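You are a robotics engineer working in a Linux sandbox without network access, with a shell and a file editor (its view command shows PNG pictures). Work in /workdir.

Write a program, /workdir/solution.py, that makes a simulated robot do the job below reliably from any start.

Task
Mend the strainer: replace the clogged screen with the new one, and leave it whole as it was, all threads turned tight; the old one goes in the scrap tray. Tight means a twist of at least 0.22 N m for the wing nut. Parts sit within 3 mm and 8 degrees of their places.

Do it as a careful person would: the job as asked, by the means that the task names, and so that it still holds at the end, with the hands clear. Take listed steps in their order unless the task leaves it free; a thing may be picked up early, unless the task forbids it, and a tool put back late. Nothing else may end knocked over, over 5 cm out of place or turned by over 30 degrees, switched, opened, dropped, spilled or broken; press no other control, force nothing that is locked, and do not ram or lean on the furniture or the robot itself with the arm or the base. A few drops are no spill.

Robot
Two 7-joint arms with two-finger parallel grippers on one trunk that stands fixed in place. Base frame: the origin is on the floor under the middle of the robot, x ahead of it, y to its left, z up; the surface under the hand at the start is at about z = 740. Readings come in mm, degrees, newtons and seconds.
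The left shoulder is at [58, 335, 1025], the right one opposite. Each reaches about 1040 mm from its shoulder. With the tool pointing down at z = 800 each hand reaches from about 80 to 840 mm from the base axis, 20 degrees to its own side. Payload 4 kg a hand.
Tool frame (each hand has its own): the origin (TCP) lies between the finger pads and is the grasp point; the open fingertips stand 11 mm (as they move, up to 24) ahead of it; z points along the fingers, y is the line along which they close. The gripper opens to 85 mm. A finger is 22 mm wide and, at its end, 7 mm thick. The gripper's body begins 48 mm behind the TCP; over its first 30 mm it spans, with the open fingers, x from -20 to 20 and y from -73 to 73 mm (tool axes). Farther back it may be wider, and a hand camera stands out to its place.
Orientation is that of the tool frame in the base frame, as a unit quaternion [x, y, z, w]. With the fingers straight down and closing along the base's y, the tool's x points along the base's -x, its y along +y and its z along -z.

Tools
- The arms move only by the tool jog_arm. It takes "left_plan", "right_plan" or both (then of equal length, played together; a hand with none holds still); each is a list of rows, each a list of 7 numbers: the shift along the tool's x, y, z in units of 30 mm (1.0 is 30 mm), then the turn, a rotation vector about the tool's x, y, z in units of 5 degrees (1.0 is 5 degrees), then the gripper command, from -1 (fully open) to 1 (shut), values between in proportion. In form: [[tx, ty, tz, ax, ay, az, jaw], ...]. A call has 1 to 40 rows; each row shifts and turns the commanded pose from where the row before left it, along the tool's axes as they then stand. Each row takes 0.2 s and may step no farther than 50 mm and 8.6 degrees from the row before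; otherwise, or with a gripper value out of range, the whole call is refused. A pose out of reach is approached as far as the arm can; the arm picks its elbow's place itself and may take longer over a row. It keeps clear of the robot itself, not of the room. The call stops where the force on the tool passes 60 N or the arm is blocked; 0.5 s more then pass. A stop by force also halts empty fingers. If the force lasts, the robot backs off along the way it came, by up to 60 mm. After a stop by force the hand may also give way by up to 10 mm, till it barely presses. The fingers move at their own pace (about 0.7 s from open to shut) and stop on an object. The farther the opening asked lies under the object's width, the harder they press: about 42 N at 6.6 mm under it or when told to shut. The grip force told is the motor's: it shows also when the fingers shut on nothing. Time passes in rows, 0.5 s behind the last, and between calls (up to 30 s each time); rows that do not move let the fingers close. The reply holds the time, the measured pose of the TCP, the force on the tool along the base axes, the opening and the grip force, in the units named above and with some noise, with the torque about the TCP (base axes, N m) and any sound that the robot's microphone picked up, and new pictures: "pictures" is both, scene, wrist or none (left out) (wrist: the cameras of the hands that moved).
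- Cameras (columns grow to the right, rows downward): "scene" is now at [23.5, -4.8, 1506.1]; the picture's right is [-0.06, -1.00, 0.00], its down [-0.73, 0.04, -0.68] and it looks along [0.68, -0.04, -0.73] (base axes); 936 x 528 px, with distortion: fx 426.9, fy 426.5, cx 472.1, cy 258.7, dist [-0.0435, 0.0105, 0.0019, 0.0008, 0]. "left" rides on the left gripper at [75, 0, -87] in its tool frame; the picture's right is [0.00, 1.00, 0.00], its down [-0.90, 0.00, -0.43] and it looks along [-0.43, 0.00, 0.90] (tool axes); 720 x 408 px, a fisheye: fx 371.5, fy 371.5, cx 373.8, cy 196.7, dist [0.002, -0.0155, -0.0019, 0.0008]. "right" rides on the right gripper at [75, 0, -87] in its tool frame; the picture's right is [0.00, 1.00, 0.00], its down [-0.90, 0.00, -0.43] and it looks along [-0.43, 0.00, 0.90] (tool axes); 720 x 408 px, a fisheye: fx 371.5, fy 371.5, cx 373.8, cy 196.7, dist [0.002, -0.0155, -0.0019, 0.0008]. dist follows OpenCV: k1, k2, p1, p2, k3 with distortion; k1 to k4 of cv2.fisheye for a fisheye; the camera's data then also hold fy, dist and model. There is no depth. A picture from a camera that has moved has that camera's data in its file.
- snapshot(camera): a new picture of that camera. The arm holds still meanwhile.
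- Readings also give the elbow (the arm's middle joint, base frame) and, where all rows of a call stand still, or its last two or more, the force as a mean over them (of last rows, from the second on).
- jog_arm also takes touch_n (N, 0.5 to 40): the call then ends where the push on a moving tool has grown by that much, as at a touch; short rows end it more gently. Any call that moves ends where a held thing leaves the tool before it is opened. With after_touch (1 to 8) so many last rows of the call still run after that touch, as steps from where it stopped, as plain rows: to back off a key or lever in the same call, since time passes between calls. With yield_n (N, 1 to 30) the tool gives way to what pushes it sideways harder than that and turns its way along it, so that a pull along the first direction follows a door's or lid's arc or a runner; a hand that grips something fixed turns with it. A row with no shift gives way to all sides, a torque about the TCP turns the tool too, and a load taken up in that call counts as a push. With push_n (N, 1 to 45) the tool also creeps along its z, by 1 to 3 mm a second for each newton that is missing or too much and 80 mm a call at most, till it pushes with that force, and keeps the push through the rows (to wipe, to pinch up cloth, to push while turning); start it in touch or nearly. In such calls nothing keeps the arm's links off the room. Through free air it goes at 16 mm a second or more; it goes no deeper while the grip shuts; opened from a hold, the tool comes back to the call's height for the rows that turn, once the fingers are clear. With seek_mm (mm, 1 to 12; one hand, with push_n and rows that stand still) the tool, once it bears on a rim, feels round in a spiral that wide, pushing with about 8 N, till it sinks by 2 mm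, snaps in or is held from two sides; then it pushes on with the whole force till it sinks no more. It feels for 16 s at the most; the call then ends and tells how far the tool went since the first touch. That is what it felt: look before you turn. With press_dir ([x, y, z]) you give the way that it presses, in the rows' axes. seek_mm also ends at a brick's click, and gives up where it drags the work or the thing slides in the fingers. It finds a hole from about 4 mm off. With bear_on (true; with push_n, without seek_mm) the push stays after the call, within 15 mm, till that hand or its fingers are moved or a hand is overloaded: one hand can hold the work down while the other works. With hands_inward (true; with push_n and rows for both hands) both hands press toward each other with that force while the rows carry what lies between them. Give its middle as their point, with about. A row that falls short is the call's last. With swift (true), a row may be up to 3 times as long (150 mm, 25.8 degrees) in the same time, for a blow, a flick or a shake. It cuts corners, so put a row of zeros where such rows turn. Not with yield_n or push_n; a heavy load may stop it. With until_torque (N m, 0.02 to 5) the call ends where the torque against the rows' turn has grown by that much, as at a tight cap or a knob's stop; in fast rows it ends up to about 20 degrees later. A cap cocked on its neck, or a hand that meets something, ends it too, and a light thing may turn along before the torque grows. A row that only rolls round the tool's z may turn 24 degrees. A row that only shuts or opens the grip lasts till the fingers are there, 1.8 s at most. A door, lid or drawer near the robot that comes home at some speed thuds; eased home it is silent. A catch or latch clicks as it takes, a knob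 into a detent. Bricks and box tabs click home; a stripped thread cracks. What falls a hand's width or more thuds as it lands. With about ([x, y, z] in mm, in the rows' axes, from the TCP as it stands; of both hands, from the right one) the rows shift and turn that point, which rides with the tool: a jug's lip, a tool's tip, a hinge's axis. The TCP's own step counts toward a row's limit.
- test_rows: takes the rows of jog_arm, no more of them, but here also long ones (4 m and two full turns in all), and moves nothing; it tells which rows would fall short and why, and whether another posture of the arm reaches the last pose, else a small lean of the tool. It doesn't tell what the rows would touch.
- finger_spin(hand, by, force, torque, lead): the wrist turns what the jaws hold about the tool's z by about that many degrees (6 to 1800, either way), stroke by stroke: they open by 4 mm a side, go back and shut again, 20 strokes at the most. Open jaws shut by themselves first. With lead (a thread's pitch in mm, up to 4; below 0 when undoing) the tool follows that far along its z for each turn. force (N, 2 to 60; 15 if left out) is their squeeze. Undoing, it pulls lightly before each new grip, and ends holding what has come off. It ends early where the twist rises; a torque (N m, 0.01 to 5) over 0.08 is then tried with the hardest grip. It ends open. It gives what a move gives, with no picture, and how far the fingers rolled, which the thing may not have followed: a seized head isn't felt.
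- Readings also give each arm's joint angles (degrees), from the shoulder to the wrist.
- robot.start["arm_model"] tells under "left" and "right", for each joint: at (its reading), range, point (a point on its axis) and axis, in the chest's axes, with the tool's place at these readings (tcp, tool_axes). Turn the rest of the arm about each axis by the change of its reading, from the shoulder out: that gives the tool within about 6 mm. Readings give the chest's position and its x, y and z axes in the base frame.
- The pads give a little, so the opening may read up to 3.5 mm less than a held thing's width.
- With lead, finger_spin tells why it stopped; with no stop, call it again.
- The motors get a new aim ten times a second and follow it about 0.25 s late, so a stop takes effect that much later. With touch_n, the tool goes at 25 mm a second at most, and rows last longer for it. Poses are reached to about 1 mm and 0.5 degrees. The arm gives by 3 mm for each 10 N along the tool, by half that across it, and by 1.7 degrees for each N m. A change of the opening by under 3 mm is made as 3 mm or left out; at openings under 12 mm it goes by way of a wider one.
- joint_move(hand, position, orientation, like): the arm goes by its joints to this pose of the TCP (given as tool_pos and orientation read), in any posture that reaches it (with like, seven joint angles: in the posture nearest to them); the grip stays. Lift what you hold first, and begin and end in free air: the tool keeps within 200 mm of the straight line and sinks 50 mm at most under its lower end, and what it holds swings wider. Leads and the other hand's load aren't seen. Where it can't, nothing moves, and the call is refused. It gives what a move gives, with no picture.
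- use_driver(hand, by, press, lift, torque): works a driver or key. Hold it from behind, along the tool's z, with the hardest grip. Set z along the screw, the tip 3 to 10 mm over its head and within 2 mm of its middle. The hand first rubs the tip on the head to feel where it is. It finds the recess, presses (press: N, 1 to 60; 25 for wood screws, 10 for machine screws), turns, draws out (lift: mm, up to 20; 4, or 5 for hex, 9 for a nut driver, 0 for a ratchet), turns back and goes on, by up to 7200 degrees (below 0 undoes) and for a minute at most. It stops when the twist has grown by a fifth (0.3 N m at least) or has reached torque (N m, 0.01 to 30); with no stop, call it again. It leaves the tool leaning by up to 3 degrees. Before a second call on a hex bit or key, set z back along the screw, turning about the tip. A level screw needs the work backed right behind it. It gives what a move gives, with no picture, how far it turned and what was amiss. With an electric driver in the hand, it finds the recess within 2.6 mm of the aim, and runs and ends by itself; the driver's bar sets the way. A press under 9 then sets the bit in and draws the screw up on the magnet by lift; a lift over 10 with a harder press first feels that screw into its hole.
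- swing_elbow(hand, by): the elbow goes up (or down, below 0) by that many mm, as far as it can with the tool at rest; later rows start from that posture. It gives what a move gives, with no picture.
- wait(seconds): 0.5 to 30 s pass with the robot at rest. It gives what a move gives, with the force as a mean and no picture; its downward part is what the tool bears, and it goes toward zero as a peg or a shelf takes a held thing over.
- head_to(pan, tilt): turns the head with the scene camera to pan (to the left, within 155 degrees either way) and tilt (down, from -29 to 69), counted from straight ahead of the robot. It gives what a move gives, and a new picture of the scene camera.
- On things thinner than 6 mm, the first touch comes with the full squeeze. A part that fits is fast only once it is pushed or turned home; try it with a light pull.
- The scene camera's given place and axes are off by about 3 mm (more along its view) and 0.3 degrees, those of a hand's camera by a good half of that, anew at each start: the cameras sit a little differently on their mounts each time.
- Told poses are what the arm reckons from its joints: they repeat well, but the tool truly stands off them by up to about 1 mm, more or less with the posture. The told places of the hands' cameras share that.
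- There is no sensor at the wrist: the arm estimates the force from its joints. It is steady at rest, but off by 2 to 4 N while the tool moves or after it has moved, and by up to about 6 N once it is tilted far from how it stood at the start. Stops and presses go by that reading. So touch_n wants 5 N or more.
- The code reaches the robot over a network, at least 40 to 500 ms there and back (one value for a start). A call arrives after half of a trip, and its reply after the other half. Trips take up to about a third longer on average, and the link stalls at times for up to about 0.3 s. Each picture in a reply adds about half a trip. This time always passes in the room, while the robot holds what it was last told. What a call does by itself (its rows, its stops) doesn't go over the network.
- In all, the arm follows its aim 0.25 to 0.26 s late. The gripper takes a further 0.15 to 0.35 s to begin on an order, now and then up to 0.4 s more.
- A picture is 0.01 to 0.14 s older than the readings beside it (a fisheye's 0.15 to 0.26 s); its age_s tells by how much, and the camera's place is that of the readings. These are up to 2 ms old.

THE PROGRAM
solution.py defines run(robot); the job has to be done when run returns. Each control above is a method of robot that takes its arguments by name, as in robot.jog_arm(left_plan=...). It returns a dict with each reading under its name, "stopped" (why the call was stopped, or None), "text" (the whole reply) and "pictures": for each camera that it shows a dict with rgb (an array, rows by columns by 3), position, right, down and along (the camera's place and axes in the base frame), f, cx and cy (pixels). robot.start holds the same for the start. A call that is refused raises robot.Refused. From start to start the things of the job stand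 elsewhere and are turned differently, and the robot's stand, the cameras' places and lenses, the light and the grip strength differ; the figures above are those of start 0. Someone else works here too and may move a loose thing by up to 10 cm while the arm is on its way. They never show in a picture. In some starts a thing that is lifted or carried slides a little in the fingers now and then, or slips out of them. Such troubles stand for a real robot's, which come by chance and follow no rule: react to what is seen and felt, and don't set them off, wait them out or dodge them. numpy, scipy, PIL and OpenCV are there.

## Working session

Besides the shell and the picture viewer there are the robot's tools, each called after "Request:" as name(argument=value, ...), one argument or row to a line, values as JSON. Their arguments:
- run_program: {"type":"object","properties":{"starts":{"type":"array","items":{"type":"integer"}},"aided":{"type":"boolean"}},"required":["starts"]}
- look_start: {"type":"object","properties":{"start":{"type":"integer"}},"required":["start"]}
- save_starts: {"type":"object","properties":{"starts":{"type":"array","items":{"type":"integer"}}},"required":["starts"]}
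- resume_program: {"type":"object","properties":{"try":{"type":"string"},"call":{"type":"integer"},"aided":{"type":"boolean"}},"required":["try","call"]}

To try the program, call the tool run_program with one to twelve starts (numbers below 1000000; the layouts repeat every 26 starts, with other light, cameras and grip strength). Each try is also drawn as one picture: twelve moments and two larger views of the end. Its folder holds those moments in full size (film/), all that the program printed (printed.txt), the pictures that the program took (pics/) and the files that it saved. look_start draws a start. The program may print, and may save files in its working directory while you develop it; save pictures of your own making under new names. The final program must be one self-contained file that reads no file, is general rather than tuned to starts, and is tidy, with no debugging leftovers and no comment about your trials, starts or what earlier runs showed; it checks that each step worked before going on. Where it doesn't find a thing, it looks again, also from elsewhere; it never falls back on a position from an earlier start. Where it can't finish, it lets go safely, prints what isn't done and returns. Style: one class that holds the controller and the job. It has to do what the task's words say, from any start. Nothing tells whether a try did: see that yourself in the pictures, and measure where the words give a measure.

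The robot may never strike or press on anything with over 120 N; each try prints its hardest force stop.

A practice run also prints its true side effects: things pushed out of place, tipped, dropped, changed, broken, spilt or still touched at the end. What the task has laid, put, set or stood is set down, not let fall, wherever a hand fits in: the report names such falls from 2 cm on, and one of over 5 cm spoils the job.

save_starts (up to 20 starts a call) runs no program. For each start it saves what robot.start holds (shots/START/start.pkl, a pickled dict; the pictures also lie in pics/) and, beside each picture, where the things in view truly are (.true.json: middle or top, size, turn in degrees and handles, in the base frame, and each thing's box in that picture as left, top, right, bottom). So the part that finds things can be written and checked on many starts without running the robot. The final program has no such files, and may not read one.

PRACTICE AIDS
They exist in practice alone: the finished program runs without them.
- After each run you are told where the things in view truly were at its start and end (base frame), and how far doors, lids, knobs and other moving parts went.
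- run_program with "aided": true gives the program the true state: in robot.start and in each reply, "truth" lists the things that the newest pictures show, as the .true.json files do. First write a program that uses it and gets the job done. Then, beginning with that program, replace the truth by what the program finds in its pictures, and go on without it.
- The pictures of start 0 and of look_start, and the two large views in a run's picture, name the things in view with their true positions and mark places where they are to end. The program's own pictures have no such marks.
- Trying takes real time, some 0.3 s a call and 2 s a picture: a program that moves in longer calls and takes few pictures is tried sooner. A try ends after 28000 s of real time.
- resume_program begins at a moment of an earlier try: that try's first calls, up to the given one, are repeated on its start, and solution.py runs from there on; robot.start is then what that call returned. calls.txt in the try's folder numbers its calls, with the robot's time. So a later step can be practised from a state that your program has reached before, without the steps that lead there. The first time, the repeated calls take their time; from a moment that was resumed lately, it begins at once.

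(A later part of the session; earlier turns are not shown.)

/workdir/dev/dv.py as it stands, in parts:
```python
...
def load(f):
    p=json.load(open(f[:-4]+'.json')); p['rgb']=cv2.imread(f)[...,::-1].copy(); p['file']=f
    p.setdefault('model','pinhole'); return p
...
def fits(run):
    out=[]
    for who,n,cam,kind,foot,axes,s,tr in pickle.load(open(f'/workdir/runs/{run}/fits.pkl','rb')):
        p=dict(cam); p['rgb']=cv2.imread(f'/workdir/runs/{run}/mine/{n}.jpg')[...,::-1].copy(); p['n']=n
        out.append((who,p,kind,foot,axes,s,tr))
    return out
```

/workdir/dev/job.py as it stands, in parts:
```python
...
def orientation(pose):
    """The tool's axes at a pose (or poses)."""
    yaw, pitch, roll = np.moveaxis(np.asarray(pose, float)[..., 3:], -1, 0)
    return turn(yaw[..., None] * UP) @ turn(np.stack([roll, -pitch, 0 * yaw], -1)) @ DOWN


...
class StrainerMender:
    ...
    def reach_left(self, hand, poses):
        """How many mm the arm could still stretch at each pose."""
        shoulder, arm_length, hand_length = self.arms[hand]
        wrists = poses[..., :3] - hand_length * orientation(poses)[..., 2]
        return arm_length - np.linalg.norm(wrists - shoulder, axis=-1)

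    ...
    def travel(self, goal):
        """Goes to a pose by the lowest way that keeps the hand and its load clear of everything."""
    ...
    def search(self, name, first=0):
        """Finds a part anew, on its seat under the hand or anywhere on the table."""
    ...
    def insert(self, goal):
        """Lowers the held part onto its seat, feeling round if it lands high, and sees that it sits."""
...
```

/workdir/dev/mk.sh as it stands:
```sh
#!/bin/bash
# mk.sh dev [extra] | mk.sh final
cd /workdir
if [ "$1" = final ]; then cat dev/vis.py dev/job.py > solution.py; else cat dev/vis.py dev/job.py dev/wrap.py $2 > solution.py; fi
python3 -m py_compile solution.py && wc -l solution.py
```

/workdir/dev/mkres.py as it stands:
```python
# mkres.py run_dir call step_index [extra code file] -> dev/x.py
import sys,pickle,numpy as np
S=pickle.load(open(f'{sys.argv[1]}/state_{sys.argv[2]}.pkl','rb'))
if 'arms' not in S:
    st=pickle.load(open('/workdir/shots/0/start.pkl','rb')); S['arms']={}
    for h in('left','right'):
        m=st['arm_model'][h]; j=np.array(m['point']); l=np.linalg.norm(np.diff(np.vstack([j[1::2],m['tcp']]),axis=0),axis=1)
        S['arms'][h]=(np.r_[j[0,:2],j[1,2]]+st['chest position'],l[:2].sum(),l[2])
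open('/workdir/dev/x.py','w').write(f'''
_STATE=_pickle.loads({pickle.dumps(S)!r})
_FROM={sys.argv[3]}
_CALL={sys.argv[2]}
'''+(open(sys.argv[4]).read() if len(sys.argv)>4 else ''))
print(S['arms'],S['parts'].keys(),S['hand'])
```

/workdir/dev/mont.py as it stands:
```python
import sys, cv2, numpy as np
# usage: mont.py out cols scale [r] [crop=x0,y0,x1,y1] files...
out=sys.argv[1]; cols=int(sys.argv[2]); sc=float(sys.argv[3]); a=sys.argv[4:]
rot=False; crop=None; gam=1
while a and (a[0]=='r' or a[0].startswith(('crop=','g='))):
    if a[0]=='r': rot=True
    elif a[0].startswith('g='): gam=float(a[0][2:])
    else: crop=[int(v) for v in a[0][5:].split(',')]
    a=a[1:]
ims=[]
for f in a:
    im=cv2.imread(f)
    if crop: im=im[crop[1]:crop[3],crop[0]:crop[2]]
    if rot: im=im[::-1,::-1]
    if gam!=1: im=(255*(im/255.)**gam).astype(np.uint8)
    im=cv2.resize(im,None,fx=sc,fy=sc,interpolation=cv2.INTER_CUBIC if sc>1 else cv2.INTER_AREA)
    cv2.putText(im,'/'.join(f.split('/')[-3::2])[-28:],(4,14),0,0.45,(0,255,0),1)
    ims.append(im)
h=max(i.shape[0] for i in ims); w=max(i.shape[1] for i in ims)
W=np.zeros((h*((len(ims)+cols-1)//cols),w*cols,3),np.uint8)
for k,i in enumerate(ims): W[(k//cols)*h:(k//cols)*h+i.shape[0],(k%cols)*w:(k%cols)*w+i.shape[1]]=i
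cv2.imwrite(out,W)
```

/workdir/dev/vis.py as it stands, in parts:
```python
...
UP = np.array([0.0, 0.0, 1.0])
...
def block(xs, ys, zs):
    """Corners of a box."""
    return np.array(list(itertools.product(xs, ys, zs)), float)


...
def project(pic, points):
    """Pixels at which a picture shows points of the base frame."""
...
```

View /workdir/v/a.png

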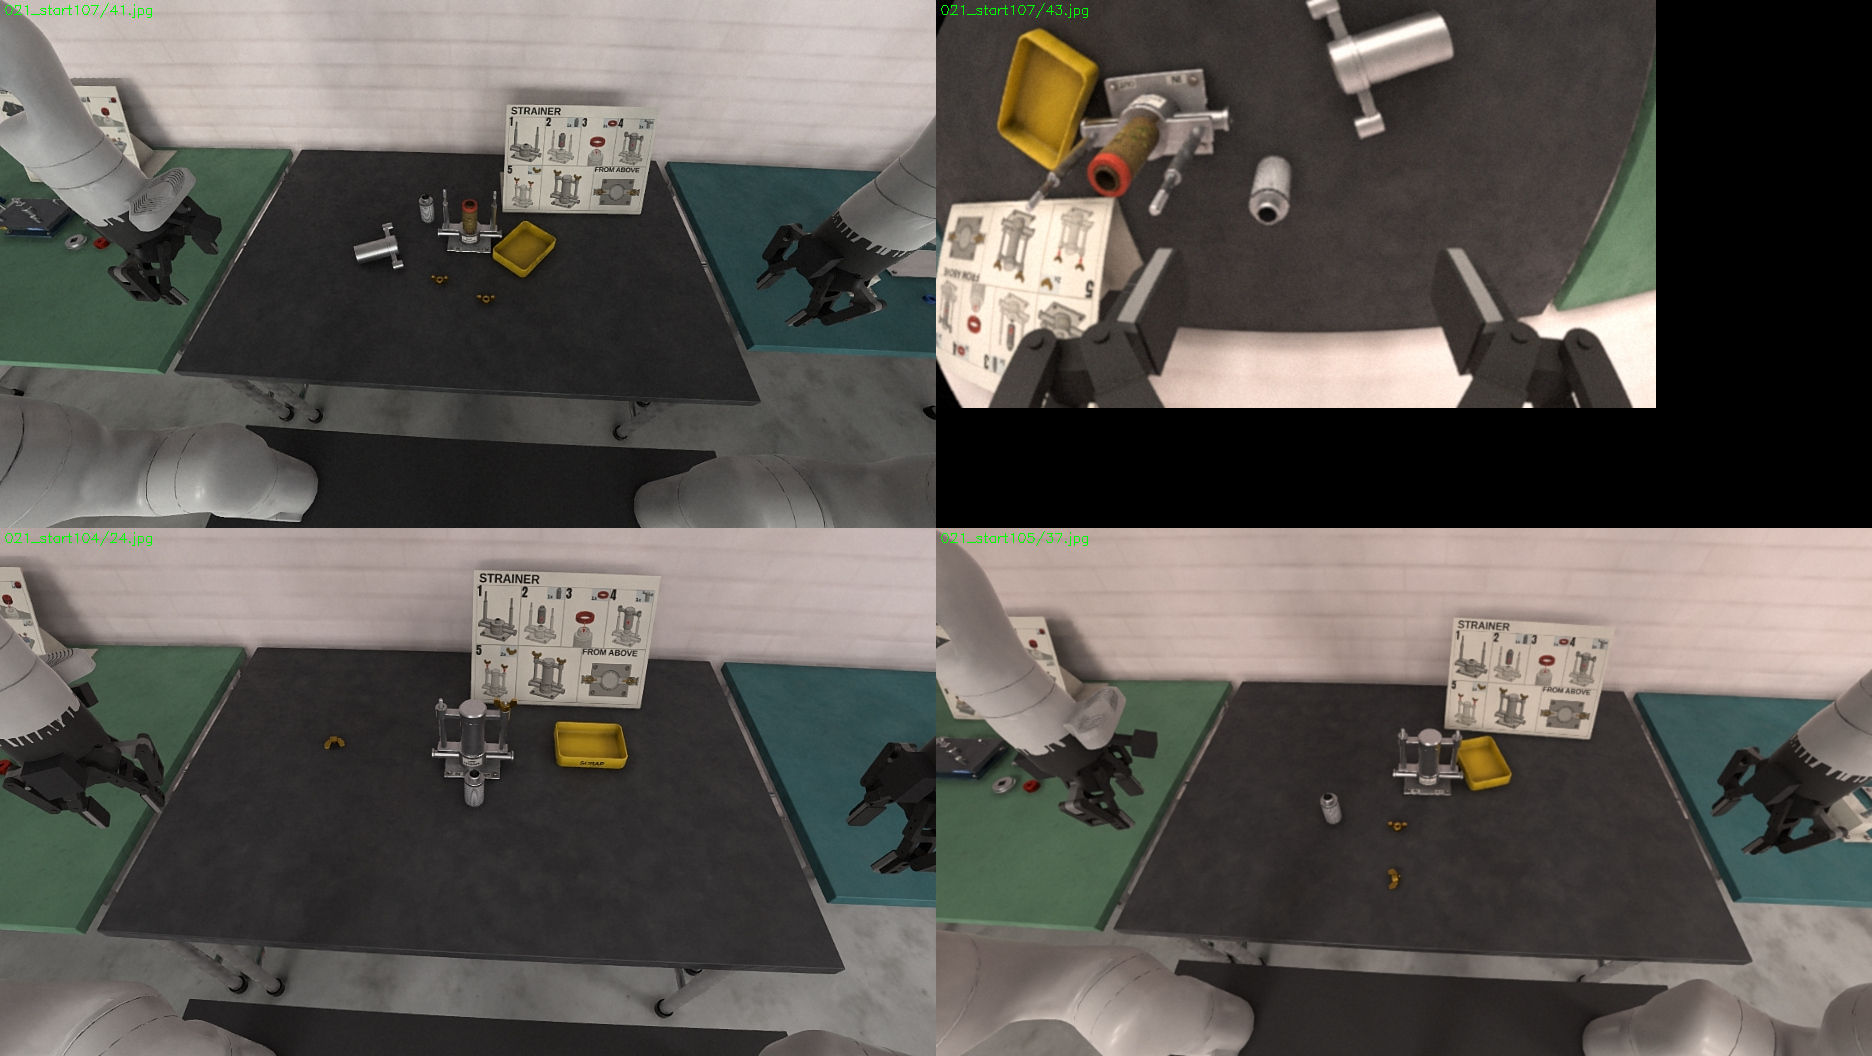

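```bash
cd /workdir; ls shots | wc -l; ls runs | tr '\n' ' '; python3 dev/mont.py v/a.png 5 0.4 $(for s in $(ls shots | sort -n | head -30); do ls shots/$s/pics/*scene.png; done); python3 - <<'E'
import sys; sys.path.insert(0,'dev')
from dv import *; import vis
F=fits('021_start104'); 
import glob
p=load(sorted(glob.glob('runs/021_start104/pics/*scene.png'))[2]); 
for k in('position','right','down','along'): p[k]=np.array(p[k])
g=vis.block(np.arange(100,1300,2),np.arange(-800,800,2),[740]); px=vis.project(p,g)
for q in [(98,402),(843,440),(258,120),(710,133)]:
    print(q,g[np.argmin(np.linalg.norm(px-q,axis=1))])
E
nproc
```

```text
26
002_start1 004_start0 005_start2 006_start2 007_start2 008_start2 009_start2 010_start2 011_start2 012_start2 013_start5 014_start1 014_start13 014_start15 014_start16 014_start17 014_start19 014_start2 014_start21 014_start25 014_start28 014_start4 014_start7 015_start1 015_start13 015_start15 015_start16 015_start17 015_start2 015_start4 015_start7 016_start0 016_start10 016_start11 016_start18 016_start20 016_start21 016_start22 016_start23 016_start24 016_start3 016_start6 016_start9 017_start18 018_start18 019_start18 020_start18 021_start100 021_start101 021_start102 021_start103 021_start104 021_start105 021_start106 021_start107 021_start108 021_start109 021_start110 021_start111 (98, 402) [260. 674. 740.]
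(843, 440) [ 262. -600.  740.]
(258, 120) [1084.  674.  740.]
(710, 133) [1088. -604.  740.]
2
```

View /workdir/v/a.png

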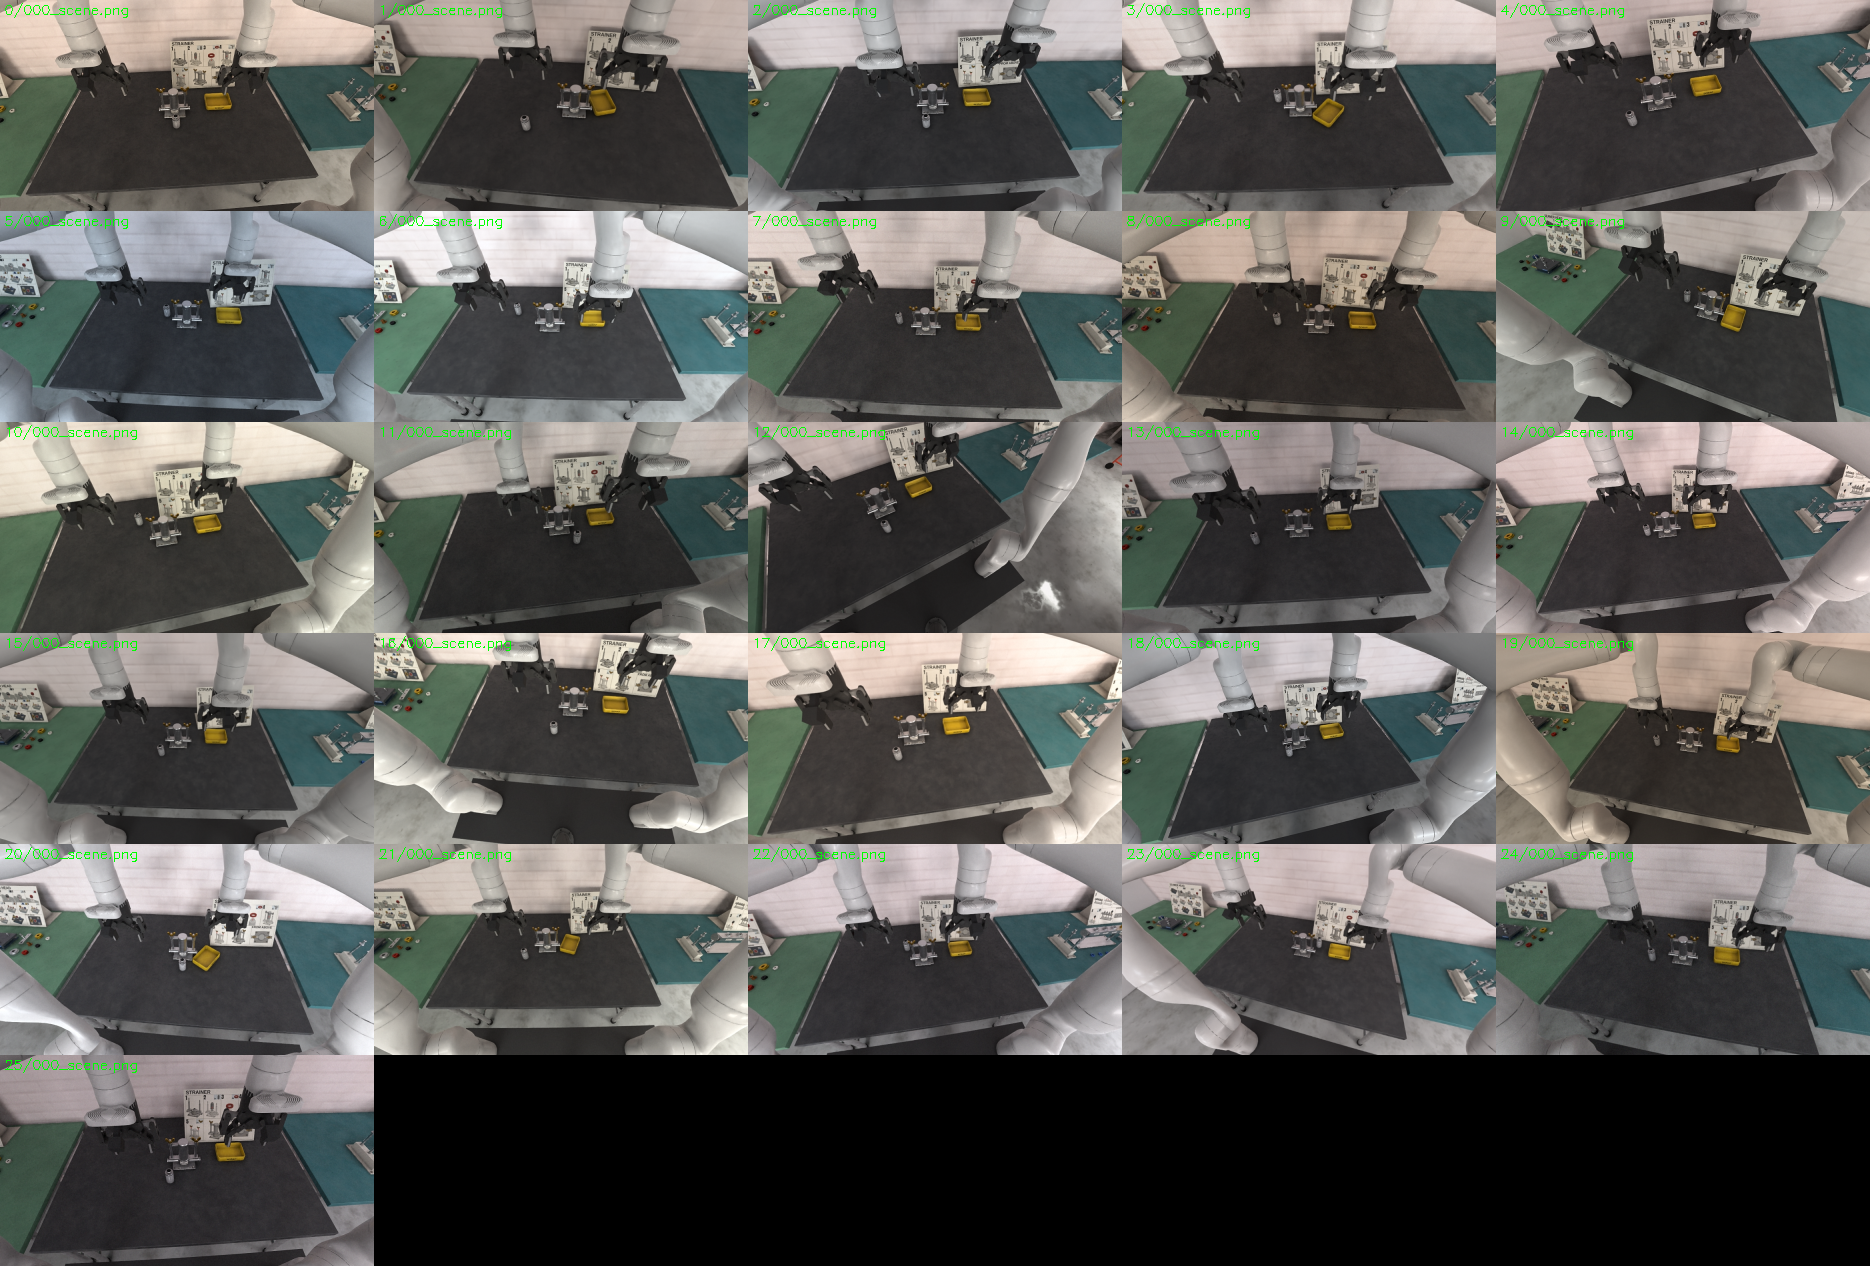

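```bash
cd /workdir; python3 - <<'E'
import pickle,numpy as np
st=pickle.load(open('shots/0/start.pkl','rb'))
for h in ('left','right'):
    m=st['arm_model'][h]
    for k,v in m.items(): print(h,k,np.round(v,2).tolist())
E
grep -l test_rows dev/*.py; grep -h -m3 -i "fall short\|would" runs/00*/printed.txt | cut -c1-400 | head; grep -h -E "^Trouble" runs/01[4-9]*/log.txt runs/020*/log.txt | cut -c1-120 | sort | uniq -c
```

```text
left at [-22.57, 12.77, -53.58, 76.35, 10.27, 95.82, 150.72]
left range [[-175.0, 175.0], [-126.0, 126.0], [-175.0, 175.0], [2.0, 145.0], [-175.0, 175.0], [-117.0, 117.0], [-175.0, 175.0]]
left point [[60.0, 330.0, -128.4], [57.9, 335.0, 0.0], [98.4, 358.7, 205.2], [138.2, 371.1, 411.5], [315.9, 264.4, 434.0], [407.8, 212.7, 444.9], [407.8, 212.4, 277.4]]
left axis [[0.0, 0.0, -1.0], [-0.38, 0.92, 0.0], [0.2, 0.08, 0.98], [0.5, 0.85, -0.18], [0.87, -0.49, 0.1], [0.49, 0.87, -0.0], [0.0, -0.0, -1.0]]Traceback (most recent call last):
  File "<stdin>", line 5, in <module>
    return _wrapfunc(a, 'round', decimals=decimals, out=out)
    return _wrapit(obj, method, *args, **kwds)
    result = getattr(arr, method)(*args, **kwds)
numpy._core._exceptions._UFuncOutputCastingError: Cannot cast ufunc 'multiply' output from dtype('float64') to dtype('bool') with casting rule 'same_kind'
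```

```bash
cd /workdir; cat runs/021_start1*/log.txt | grep "^FIT" | python3 -c "
import sys,collections,numpy as np,re
D=collections.defaultdict(list)
for l in sys.stdin:
    m=re.match(r'FIT (\S+) pic\S+ (.*?) (-?\d\.\d\d) foot',l); D[m[2],m[1]].append(float(m[3]))
for k in sorted(D): v=np.sort(D[k]); print(k,len(v),v[:5],np.median(v),v[-1])
"; grep -h "^SCAN" runs/021_start10[0-3]/log.txt | cut -c1-150
```

```text
('housing', 'measure_held<insert') 12 [0.15 0.38 0.42 0.42 0.42] 0.43 0.44
('housing', 'sight<pick') 48 [0.35 0.38 0.38 0.39 0.39] 0.475 0.69
('housing', 'sight<set_down') 12 [0.51 0.52 0.53 0.54 0.54] 0.55 0.58
('housing', 'sight_seated<insert') 11 [0.46 0.47 0.51 0.51 0.52] 0.52 0.57
('new screen', 'measure_held<insert') 11 [0.57 0.57 0.58 0.65 0.65] 0.67 0.72
('new screen', 'sight<insert') 11 [0.41 0.43 0.43 0.46 0.46] 0.47 0.49
('new screen', 'sight<pick') 22 [0.71 0.73 0.75 0.75 0.76] 0.79 0.85
('new screen', 'sight_seated<insert') 11 [0.63 0.69 0.71 0.72 0.73] 0.75 0.78
('nut', 'measure_held<insert') 19 [0.51 0.51 0.51 0.51 0.51] 0.54 0.6
('nut', 'sight<measure_nut') 48 [0.68 0.69 0.69 0.69 0.69] 0.72 0.76
('nut', 'sight<pick') 52 [0.01 0.02 0.32 0.33 0.33] 0.685 0.79
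('nut', 'sight<set_down') 22 [0.64 0.66 0.66 0.67 0.67] 0.68 0.71
('nut', 'sight_seated<insert') 18 [0.66 0.67 0.67 0.68 0.68] 0.69 0.73
('nut', 'sight_seated<read_nut') 596 [0.59 0.59 0.59 0.6  0.6 ] 0.67 0.76
('old screen', 'sight<pick') 22 [0.51 0.51 0.52 0.53 0.53] 0.59 0.71
('old screen', 'sight<set_down') 11 [0.56 0.57 0.57 0.58 0.58] 0.59 0.64
('ring', 'measure_held<insert') 11 [0.56 0.58 0.59 0.59 0.6 ] 0.6 0.65
('ring', 'sight<pick') 44 [0.69 0.71 0.71 0.73 0.73] 0.77 0.83
('ring', 'sight<set_down') 11 [0.71 0.73 0.78 0.78 0.78] 0.79 0.81
('ring', 'sight_seated<insert') 11 [0.75 0.76 0.76 0.77 0.77] 0.78 0.81
('tray', 'sight<scrap') 11 [0.51 0.52 0.56 0.6  0.65] 0.66 0.74
SCAN pic 3 tray 0.85@[ 688. -273.  740.] 0.45@[ 688. -247.  740.] 0.44@[ 669. -257.  740.] 0.43@[ 709. -258.  740.]
SCAN pic None nut 0.68@[639.  52. 902.] 0.60@[639. -73. 902.] 0.35@[644.  40. 902.] 0.34@[647.  67. 902.]
SCAN pic None tray 0.85@[ 679. -273.  740.] 0.44@[ 679. -247.  740.] 0.43@[ 660. -258.  740.] 0.41@[ 680. -298.  740.]
SCAN pic 10 new screen 0.63@[739. 104. 740.] 0.41@[829. -87. 740.] 0.39@[ 686. -211.  740.] 0.38@[ 721. -100.  740.]
SCAN pic 3 tray 0.80@[729. -16. 740.] 0.38@[709.   4. 740.] 0.38@[750.   5. 740.] 0.37@[710. -35. 740.]
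SCAN pic None nut 0.64@[680. 307. 902.] 0.63@[680. 183. 902.] 0.40@[668. 173. 902.] 0.37@[690. 327. 902.]
SCAN pic None tray 0.80@[729. -21. 740.] 0.54@[719. -21. 740.] 0.38@[711.  -1. 740.] 0.38@[749.   0. 740.]
SCAN pic 10 new screen 0.61@[761. 140. 740.] 0.40@[735.  22. 740.] 0.38@[732. 134. 740.] 0.38@[734. -63. 740.]
SCAN pic 3 tray 0.84@[ 734. -115.  740.] 0.45@[718. -98. 740.] 0.41@[ 752. -133.  740.] 0.40@[732. -82. 740.]
SCAN pic None nut 0.64@[685. 210. 902.] 0.63@[685.  84. 902.] 0.48@[674.  76. 902.] 0.46@[676. 201. 902.]
SCAN pic None tray 0.84@[ 730. -123.  740.] 0.45@[ 713. -107.  740.] 0.43@[ 748. -103.  740.] 0.42@[ 748. -142.  740.]
SCAN pic 10 new screen 0.60@[639. 324. 740.] 0.41@[855. -84. 740.] 0.35@[602.  94. 740.] 0.35@[ 772. -145.  740.]
SCAN pic 3 tray 0.84@[ 675. -274.  740.] 0.71@[ 668. -275.  740.] 0.43@[ 657. -260.  740.] 0.42@[ 674. -298.  740.]
SCAN pic None nut 0.67@[626.  47. 902.] 0.61@[626. -76. 902.] 0.43@[617. -81. 902.] 0.37@[634.  61. 902.]
SCAN pic None tray 0.84@[ 678. -271.  740.] 0.44@[ 660. -255.  740.] 0.42@[ 677. -243.  740.] 0.41@[ 677. -298.  740.]
SCAN pic 10 new screen 0.67@[516.  62. 740.] 0.42@[858. -43. 740.] 0.42@[ 721. -100.  740.] 0.40@[ 686. -211.  740.]
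```

```bash
cd /workdir; cat > dev/e11.py <<'E'
def _test(m):
    m.hand='left'; m.travel(np.r_[450,250,1000,150,0,0])
    def rows(goal):
        start=m.aim['left']; poses=np.linspace(start,np.r_[goal[:2],900,goal[3:]],25); poses=np.vstack([poses,np.linspace(poses[-1],goal,5)[1:]])
        ax=orientation(poses)
        return [[float(v) for v in [*(a.T@(q[:3]-p[:3])/30),*(Rotation.from_matrix(a.T@b).as_rotvec(degrees=True)/5),-1]] for a,b,p,q in zip(ax,ax[1:],poses,poses[1:])]
    out=[]; seen=0
    for x,y in ((330,300),(450,250),(450,0),(620,250),(620,0),(780,250)):
        for pitch in (-60,-30,40):
            line=''
            for yaw in range(0,301,30):
                g=np.r_[x,y,765,yaw,pitch,0]
                r=m.robot.test_rows(left_plan=rows(g)); out.append((g,{k:v for k,v in r.items() if k!='pictures'},float(m.reach_left('left',g))))
    _pickle.dump(out,open('tr.pkl','wb'))
E
python3 dev/mkres.py runs/021_start105 196 2 dev/e11.py >/dev/null; dev/mk.sh dev dev/x.py; grep -n "^196\|^197" runs/021_start105/calls.txt | cut -c1-120
```

```text
1066 solution.py
196:196 391.8 s snapshot
197:197 394.3 s jog_arm
```

Request:
resume_program(
  try="021_start105",
  call=196,
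  aided=true,
)

```text
start 105: the program ran to its end; ended at 417 s after 199 calls; force stops 0; side effects: none; picture: runs/022_start105/film.png
truly, at the start (base frame, mm): new screen middle [502.0, 215.0, 783.0], turned 39.0 degrees; strainer housing middle [630.0, -10.0, 847.0], turned -90.0 degrees; wing nut middle [630.0, 52.0, 914.0], turned -90.0 degrees; wing nut middle [630.0, -72.0, 914.0], turned -90.0 degrees; scrap tray top [684.0, -151.0, 744.0], turned -163.0 degrees; scrap tray middle [684.0, -151.0, 757.0], turned -163.0 degrees
truly, at the end (base frame, mm): new screen middle [502.0, 215.0, 783.0], turned 39.0 degrees; strainer housing middle [630.0, -10.0, 847.0], turned -90.0 degrees; wing nut middle [480.0, 59.0, 752.0], turned -90.0 degrees; wing nut middle [349.0, 58.0, 748.0], turned 8.0 degrees; scrap tray top [684.0, -151.0, 744.0], turned -163.0 degrees
```

```bash
cd /workdir; tail -3 runs/022_start105/log.txt | cut -c1-250; python3 - <<'E'
import pickle,numpy as np,collections
o=pickle.load(open('runs/022_start105/tr.pkl','rb'))
print(len(o)); print(o[0][1])
c=collections.Counter(r['text'][:60] for g,r,s in o)
for k,v in list(c.items())[:8]: print(v,repr(k))
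bad=[r for g,r,s in o if r['text']!=o[0][1]['text']]
for r in bad[:40:8]: print(r)
E
```

```text
  #197 394.1 travel<_test l8 [ 449.9  249.4 1000.2  150.1   -0.3    0.1] d=[-0.1 -0.6  0.2  0.1] F=[-0.4, 0.4, 0.5] Tz=-0.11 w=54.4 g=0.1 J=[34, 15, 29, 99, -8, 67, 27] 
198
{'stopped': None, 'text': 'every row is in reach', 'every row is in reach': '', 'truth': [{'name': 'new screen', 'centre': [502.0, 215.0, 783.0], 'size': [39.0, 39.0, 87.0], 'yaw': 39.0, 'tilt': 0, 'foot_top_z': [740.0, 827.0]}, {'name': 'strainer housing', 'centre': [630.0, -10.0, 847.0], 'size': [146.0, 54.0, 110.0], 'yaw': -90.0, 'tilt': 0, 'foot_top_z': [792.0, 903.0]}, {'name': 'wing nut', 'centre': [480.0, 59.0, 752.0], 'size': [44.0, 19.0, 24.0], 'yaw': -90.0, 'tilt': 0, 'foot_top_z': [740.0, 764.0]}, {'name': 'wing nut', 'centre': [349.0, 58.0, 748.0], 'size': [44.0, 19.0, 24.0], 'yaw': 8.0, 'tilt': 118, 'foot_top_z': [734.0, 762.0]}, {'name': 'scrap tray', 'top': [684.0, -151.0, 744.0], 'size': [144.0, 104.0], 'yaw': -163.0}]}
141 'every row is in reach'
5 'left hand would fall short: row 14, 15, 16, 17, 18, 19, 20, '
1 'left hand would fall short: row 27, 28 (row 27: joint 4 at i'
1 'left hand would fall short: row 21, 22, 23, 24, 25, 26, 27, '
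2 'left hand would fall short: row 20, 21, 22, 23, 24, 25, 26, '
1 'left hand would fall short: row 24, 25, 26, 27, 28 (row 24: '
1 'left hand would fall short: row 23, 24, 25, 26, 27, 28 (row '
1 'left hand would fall short: row 26, 27, 28 (row 26: joint 4 '
{'stopped': None, 'text': 'left hand would fall short: row 14, 15, 16, 17, 18, 19, 20, 21, 22, 23, 24, 25, 26, 27, 28 (row 14: joint 4 at its end (1 is at the shoulder); short by 4.0 mm and 1.0 degrees; no clear posture reaches the last pose from here; it does with the tool turned by [-10.0, -7.0, -9.0] degrees about the base axes)', 'left hand would fall short': 'row 14, 15, 16, 17, 18, 19, 20, 21, 22, 23, 24, 25, 26, 27, 28 (row 14: joint 4 at its end (1 is at the shoulder); short by 4.0 mm and 1.0 degrees; no clear posture reaches the last pose from here; it does with the tool turned by [-10.0, -7.0, -9.0] degrees about the base axes)', 'truth': [{'name': 'new screen', 'centre': [502.0, 215.0, 783.0], 'size': [39.0, 39.0, 87.0], 'yaw': 39.0, 'tilt': 0, 'foot_top_z': [740.0, 827.0]}, {'name': 'strainer housing', 'centre': [630.0, -10.0, 847.0], 'size': [146.0, 54.0, 110.0], 'yaw': -90.0, 'tilt': 0, 'foot_top_z': [792.0, 903.0]}, {'name': 'wing nut', 'centre': [480.0, 59.0, 752.0], 'size': [44.0, 19.0, 24.0], 'yaw': -90.0, 'tilt': 0, 'foot_top_z': [740.0, 764.0]}, {'name': 'wing nut', 'centre': [349.0, 58.0, 748.0], 'size': [44.0, 19.0, 24.0], 'yaw': 8.0, 'tilt': 118, 'foot_top_z': [734.0, 762.0]}, {'name': 'scrap tray', 'top': [684.0, -151.0, 744.0], 'size': [144.0, 104.0], 'yaw': -163.0}]}
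{'stopped': None, 'text': 'left hand would fall short: row 23, 24, 25, 26, 27, 28 (row 23: joint 4 at its end (1 is at the shoulder); short by 7.0 mm and 5.0 degrees; no clear posture reaches the last pose from here; it does with the tool turned by [10.0, 6.0, 10.0] degrees about the base axes)', 'left hand would fall short': 'row 23, 24, 25, 26, 27, 28 (row 23: joint 4 at its end (1 is at the shoulder); short by 7.0 mm and 5.0 degrees; no clear posture reaches the last pose from here; it does with the tool turned by [10.0, 6.0, 10.0] degrees about the base axes)', 'truth': [{'name': 'new screen', 'centre': [502.0, 215.0, 783.0], 'size': [39.0, 39.0, 87.0], 'yaw': 39.0, 'tilt': 0, 'foot_top_z': [740.0, 827.0]}, {'name': 'strainer housing', 'centre': [630.0, -10.0, 847.0], 'size': [146.0, 54.0, 110.0], 'yaw': -90.0, 'tilt': 0, 'foot_top_z': [792.0, 903.0]}, {'name': 'wing nut', 'centre': [480.0, 59.0, 752.0], 'size': [44.0, 19.0, 24.0], 'yaw': -90.0, 'tilt': 0, 'foot_top_z': [740.0, 764.0]}, {'name': 'wing nut', 'centre': [349.0, 58.0, 748.0], 'size': [44.0, 19.0, 24.0], 'yaw': 8.0, 'tilt': 118, 'foot_top_z': [734.0, 762.0]}, {'name': 'scrap tray', 'top': [684.0, -151.0, 744.0], 'size': [144.0, 104.0], 'yaw': -163.0}]}
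{'stopped': None, 'text': 'left hand would fall short: row 22, 23, 24 (row 22: joint 6 at its end (1 is at the shoulder); short by 10.0 mm and 7.0 degrees; no clear posture reaches the last pose from here; it does with the tool turned by [-13.0, -20.0, -18.0] degrees about the base axes)', 'left hand would fall short': 'row 22, 23, 24 (row 22: joint 6 at its end (1 is at the shoulder); short by 10.0 mm and 7.0 degrees; no clear posture reaches the last pose from here; it does with the tool turned by [-13.0, -20.0, -18.0] degrees about the base axes)', 'truth': [{'name': 'new screen', 'centre': [502.0, 215.0, 783.0], 'size': [39.0, 39.0, 87.0], 'yaw': 39.0, 'tilt': 0, 'foot_top_z': [740.0, 827.0]}, {'name': 'strainer housing', 'centre': [630.0, -10.0, 847.0], 'size': [146.0, 54.0, 110.0], 'yaw': -90.0, 'tilt': 0, 'foot_top_z': [792.0, 903.0]}, {'name': 'wing nut', 'centre': [480.0, 59.0, 752.0], 'size': [44.0, 19.0, 24.0], 'yaw': -90.0, 'tilt': 0, 'foot_top_z': [740.0, 764.0]}, {'name': 'wing nut', 'centre': [349.0, 58.0, 748.0], 'size': [44.0, 19.0, 24.0], 'yaw': 8.0, 'tilt': 118, 'foot_top_z': [734.0, 762.0]}, {'name': 'scrap tray', 'top': [684.0, -151.0, 744.0], 'size': [144.0, 104.0], 'yaw': -163.0}]}
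{'stopped': None, 'text': 'left hand would fall short: row 20, 21, 22, 23, 24 (row 20: joint 6 at its end (1 is at the shoulder); short by 8.0 mm and 2.0 degrees; no clear posture reaches the last pose from here; it does with the tool turned by [16.0, -21.0, -14.0] degrees about the base axes)', 'left hand would fall short': 'row 20, 21, 22, 23, 24 (row 20: joint 6 at its end (1 is at the shoulder); short by 8.0 mm and 2.0 degrees; no clear posture reaches the last pose from here; it does with the tool turned by [16.0, -21.0, -14.0] degrees about the base axes)', 'truth': [{'name': 'new screen', 'centre': [502.0, 215.0, 783.0], 'size': [39.0, 39.0, 87.0], 'yaw': 39.0, 'tilt': 0, 'foot_top_z': [740.0, 827.0]}, {'name': 'strainer housing', 'centre': [630.0, -10.0, 847.0], 'size': [146.0, 54.0, 110.0], 'yaw': -90.0, 'tilt': 0, 'foot_top_z': [792.0, 903.0]}, {'name': 'wing nut', 'centre': [480.0, 59.0, 752.0], 'size': [44.0, 19.0, 24.0], 'yaw': -90.0, 'tilt': 0, 'foot_top_z': [740.0, 764.0]}, {'name': 'wing nut', 'centre': [349.0, 58.0, 748.0], 'size': [44.0, 19.0, 24.0], 'yaw': 8.0, 'tilt': 118, 'foot_top_z': [734.0, 762.0]}, {'name': 'scrap tray', 'top': [684.0, -151.0, 744.0], 'size': [144.0, 104.0], 'yaw': -163.0}]}
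{'stopped': None, 'text': 'left hand would fall short: row 24 (row 24: joint 4, 6 at its end (1 is at the shoulder); short by 10.0 mm and 4.0 degrees; no clear posture reaches the last pose from here; it does with the tool turned by [0.0, -13.0, -7.0] degrees about the base axes)', 'left hand would fall short': 'row 24 (row 24: joint 4, 6 at its end (1 is at the shoulder); short by 10.0 mm and 4.0 degrees; no clear posture reaches the last pose from here; it does with the tool turned by [0.0, -13.0, -7.0] degrees about the base axes)', 'truth': [{'name': 'new screen', 'centre': [502.0, 215.0, 783.0], 'size': [39.0, 39.0, 87.0], 'yaw': 39.0, 'tilt': 0, 'foot_top_z': [740.0, 827.0]}, {'name': 'strainer housing', 'centre': [630.0, -10.0, 847.0], 'size': [146.0, 54.0, 110.0], 'yaw': -90.0, 'tilt': 0, 'foot_top_z': [792.0, 903.0]}, {'name': 'wing nut', 'centre': [480.0, 59.0, 752.0], 'size': [44.0, 19.0, 24.0], 'yaw': -90.0, 'tilt': 0, 'foot_top_z': [740.0, 764.0]}, {'name': 'wing nut', 'centre': [349.0, 58.0, 748.0], 'size': [44.0, 19.0, 24.0], 'yaw': 8.0, 'tilt': 118, 'foot_top_z': [734.0, 762.0]}, {'name': 'scrap tray', 'top': [684.0, -151.0, 744.0], 'size': [144.0, 104.0], 'yaw': -163.0}]}
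```

```bash
cd /workdir; cat > dev/t_r.py <<'E'
import pickle,numpy as np,re,sys
exec(open('/workdir/dev/vis.py').read()); exec(open('/workdir/dev/job.py').read())
o=pickle.load(open('/workdir/runs/022_start105/tr.pkl','rb'))
sh=np.array([60,330,1025.]); U,F,H=421.,314.,309.5
def ang(g):
    z=orientation(g)[:,2]; w=g[:3]-H*z; d=w-sh; D=np.linalg.norm(d)
    if D>U+F: return D,999
    a=(U*U-F*F+D*D)/2/D; h=np.sqrt(U*U-a*a); n=UP-d*d[2]/D/D; n/=np.linalg.norm(n); e=sh+a*d/D+h*n
    return D,np.degrees(np.arccos((w-e)@z/F))
last=None
for g,r,s in o:
    if (g[0],g[1],g[4])!=last: print(f'\n{g[0]:.0f},{g[1]:.0f},{g[4]:3.0f}:',end=''); last=(g[0],g[1],g[4])
    t=r['text']; m=re.search(r'joint ([\d, ]+) at',t); tag='.' if t.startswith('every') else 'J'+(m[1].replace(', ','') if m else '?')
    D1,a1=ang(np.r_[g[:2],900,g[3:]]); D2,a2=ang(g)
    print(f' {tag:>4}{min(D1,D2):4.0f}/{max(a1,a2):3.0f}',end='')
E
python3 dev/t_r.py
```

```text
330,300,-60:    . 540/102    . 514/ 97    . 453/ 86    . 361/ 73    . 245/ 60   J4 115/ 76   J4  42/nan   J4 171/ 59    . 297/ 65    . 403/ 78    . 483/ 91
330,300,-30:    . 426/ 74    . 407/ 71    . 363/ 64    . 298/ 53   J4 219/ 41   J4 144/ 60   J4 119/ 85   J4 173/ 44    . 253/ 46    . 327/ 58    . 384/ 67
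330,300, 40:   J4  80/ 30   J4 164/ 56    . 266/ 52    . 355/ 65    . 422/ 75    . 461/ 82    . 470/ 84    . 448/ 80    . 397/ 71    . 319/ 60   J4 223/ 47
450,250,-60:   J6 664/122    . 625/111    . 546/ 93    . 434/ 74    . 299/ 61   J4 169/ 97   J4 149/112    . 268/ 64    . 405/ 70    . 524/ 89    . 611/108
450,250,-30:    . 551/ 88    . 524/ 81    . 471/ 70    . 397/ 54    . 317/ 36    . 256/ 33    . 249/ 34    . 301/ 32    . 379/ 51    . 455/ 67    . 514/ 79
450,250, 40:   J4 208/ 61    . 283/ 42    . 385/ 56    . 480/ 74    . 551/ 89    . 591/ 98    . 595/100    . 563/ 92    . 499/ 78    . 408/ 60    . 306/ 42
450,0,-60:   J6 737/999    . 653/105    . 534/ 79    . 396/ 59    . 276/ 75    . 253/ 83    . 353/ 61    . 491/ 72    . 618/ 97   J6 715/126   J6 769/999
450,0,-30:    . 637/ 97    . 582/ 81    . 507/ 62    . 428/ 40    . 369/ 18    . 360/ 17    . 405/ 33    . 481/ 55    . 560/ 75    . 622/ 92    . 659/104
450,0, 40:    . 382/ 36    . 482/ 59    . 581/ 82    . 658/103   J6 702/120   J6 708/124    . 675/110    . 608/ 89    . 515/ 67    . 412/ 43    . 331/ 36
620,250,-60:   J6 832/999   J6 795/999    . 711/116    . 591/ 84    . 453/ 59    . 334/ 65    . 304/ 72    . 393/ 58    . 529/ 71    . 660/100   J6 762/999
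620,250,-30:   J6 719/127    . 694/110    . 640/ 89    . 565/ 68    . 486/ 45    . 426/ 23    . 413/ 15    . 454/ 35    . 528/ 57    . 607/ 80    . 672/101
620,250, 40:    . 371/ 29    . 428/ 34    . 526/ 60    . 626/ 86    . 706/114   J6 754/999   J6 763/999   J6 733/999    . 666/ 98    . 573/ 72    . 470/ 46
620,0,-60:   J6 892/999   J6 817/999    . 702/ 99    . 564/ 65    . 438/ 52    . 383/ 57    . 442/ 52    . 569/ 66    . 706/100   J6 820/999   J6 894/999
620,0,-30:   J6 787/999  J46 739/999    . 667/ 85    . 587/ 58    . 521/ 34    . 495/ 21    . 523/ 35    . 589/ 59    . 670/ 86  J46 741/999   J6 788/999
620,0, 40:    . 490/ 29    . 579/ 58    . 682/ 90   J6 771/999   J6 829/999   J6 849/999   J6 828/999   J6 768/999    . 678/ 89    . 576/ 57    . 487/ 28
780,250,-60:   J6 992/999   J6 954/999   J4 868/999   J4 745/999    . 606/ 61    . 492/ 44    . 460/ 44    . 534/ 47    . 665/ 75   J4 800/999   J? 910/999
780,250,-30:   J6 878/999   J? 854/999   J4 799/999    . 724/999    . 645/ 62    . 586/ 38    . 571/ 31    . 607/ 47    . 677/ 75   J4 757/999   J4 826/999
780,250, 40:    . 528/ 12    . 577/ 39    . 670/ 72  J46 772/999   J6 858/999   J6 910/999   J6 923/999   J6 893/999   J6 825/999  J46 730/999    . 628/ 58/workdir/dev/t_r.py:8: RuntimeWarning: invalid value encountered in sqrt
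  a=(U*U-F*F+D*D)/2/D; h=np.sqrt(U*U-a*a); n=UP-d*d[2]/D/D; n/=np.linalg.norm(n); e=sh+a*d/D+h*n
```

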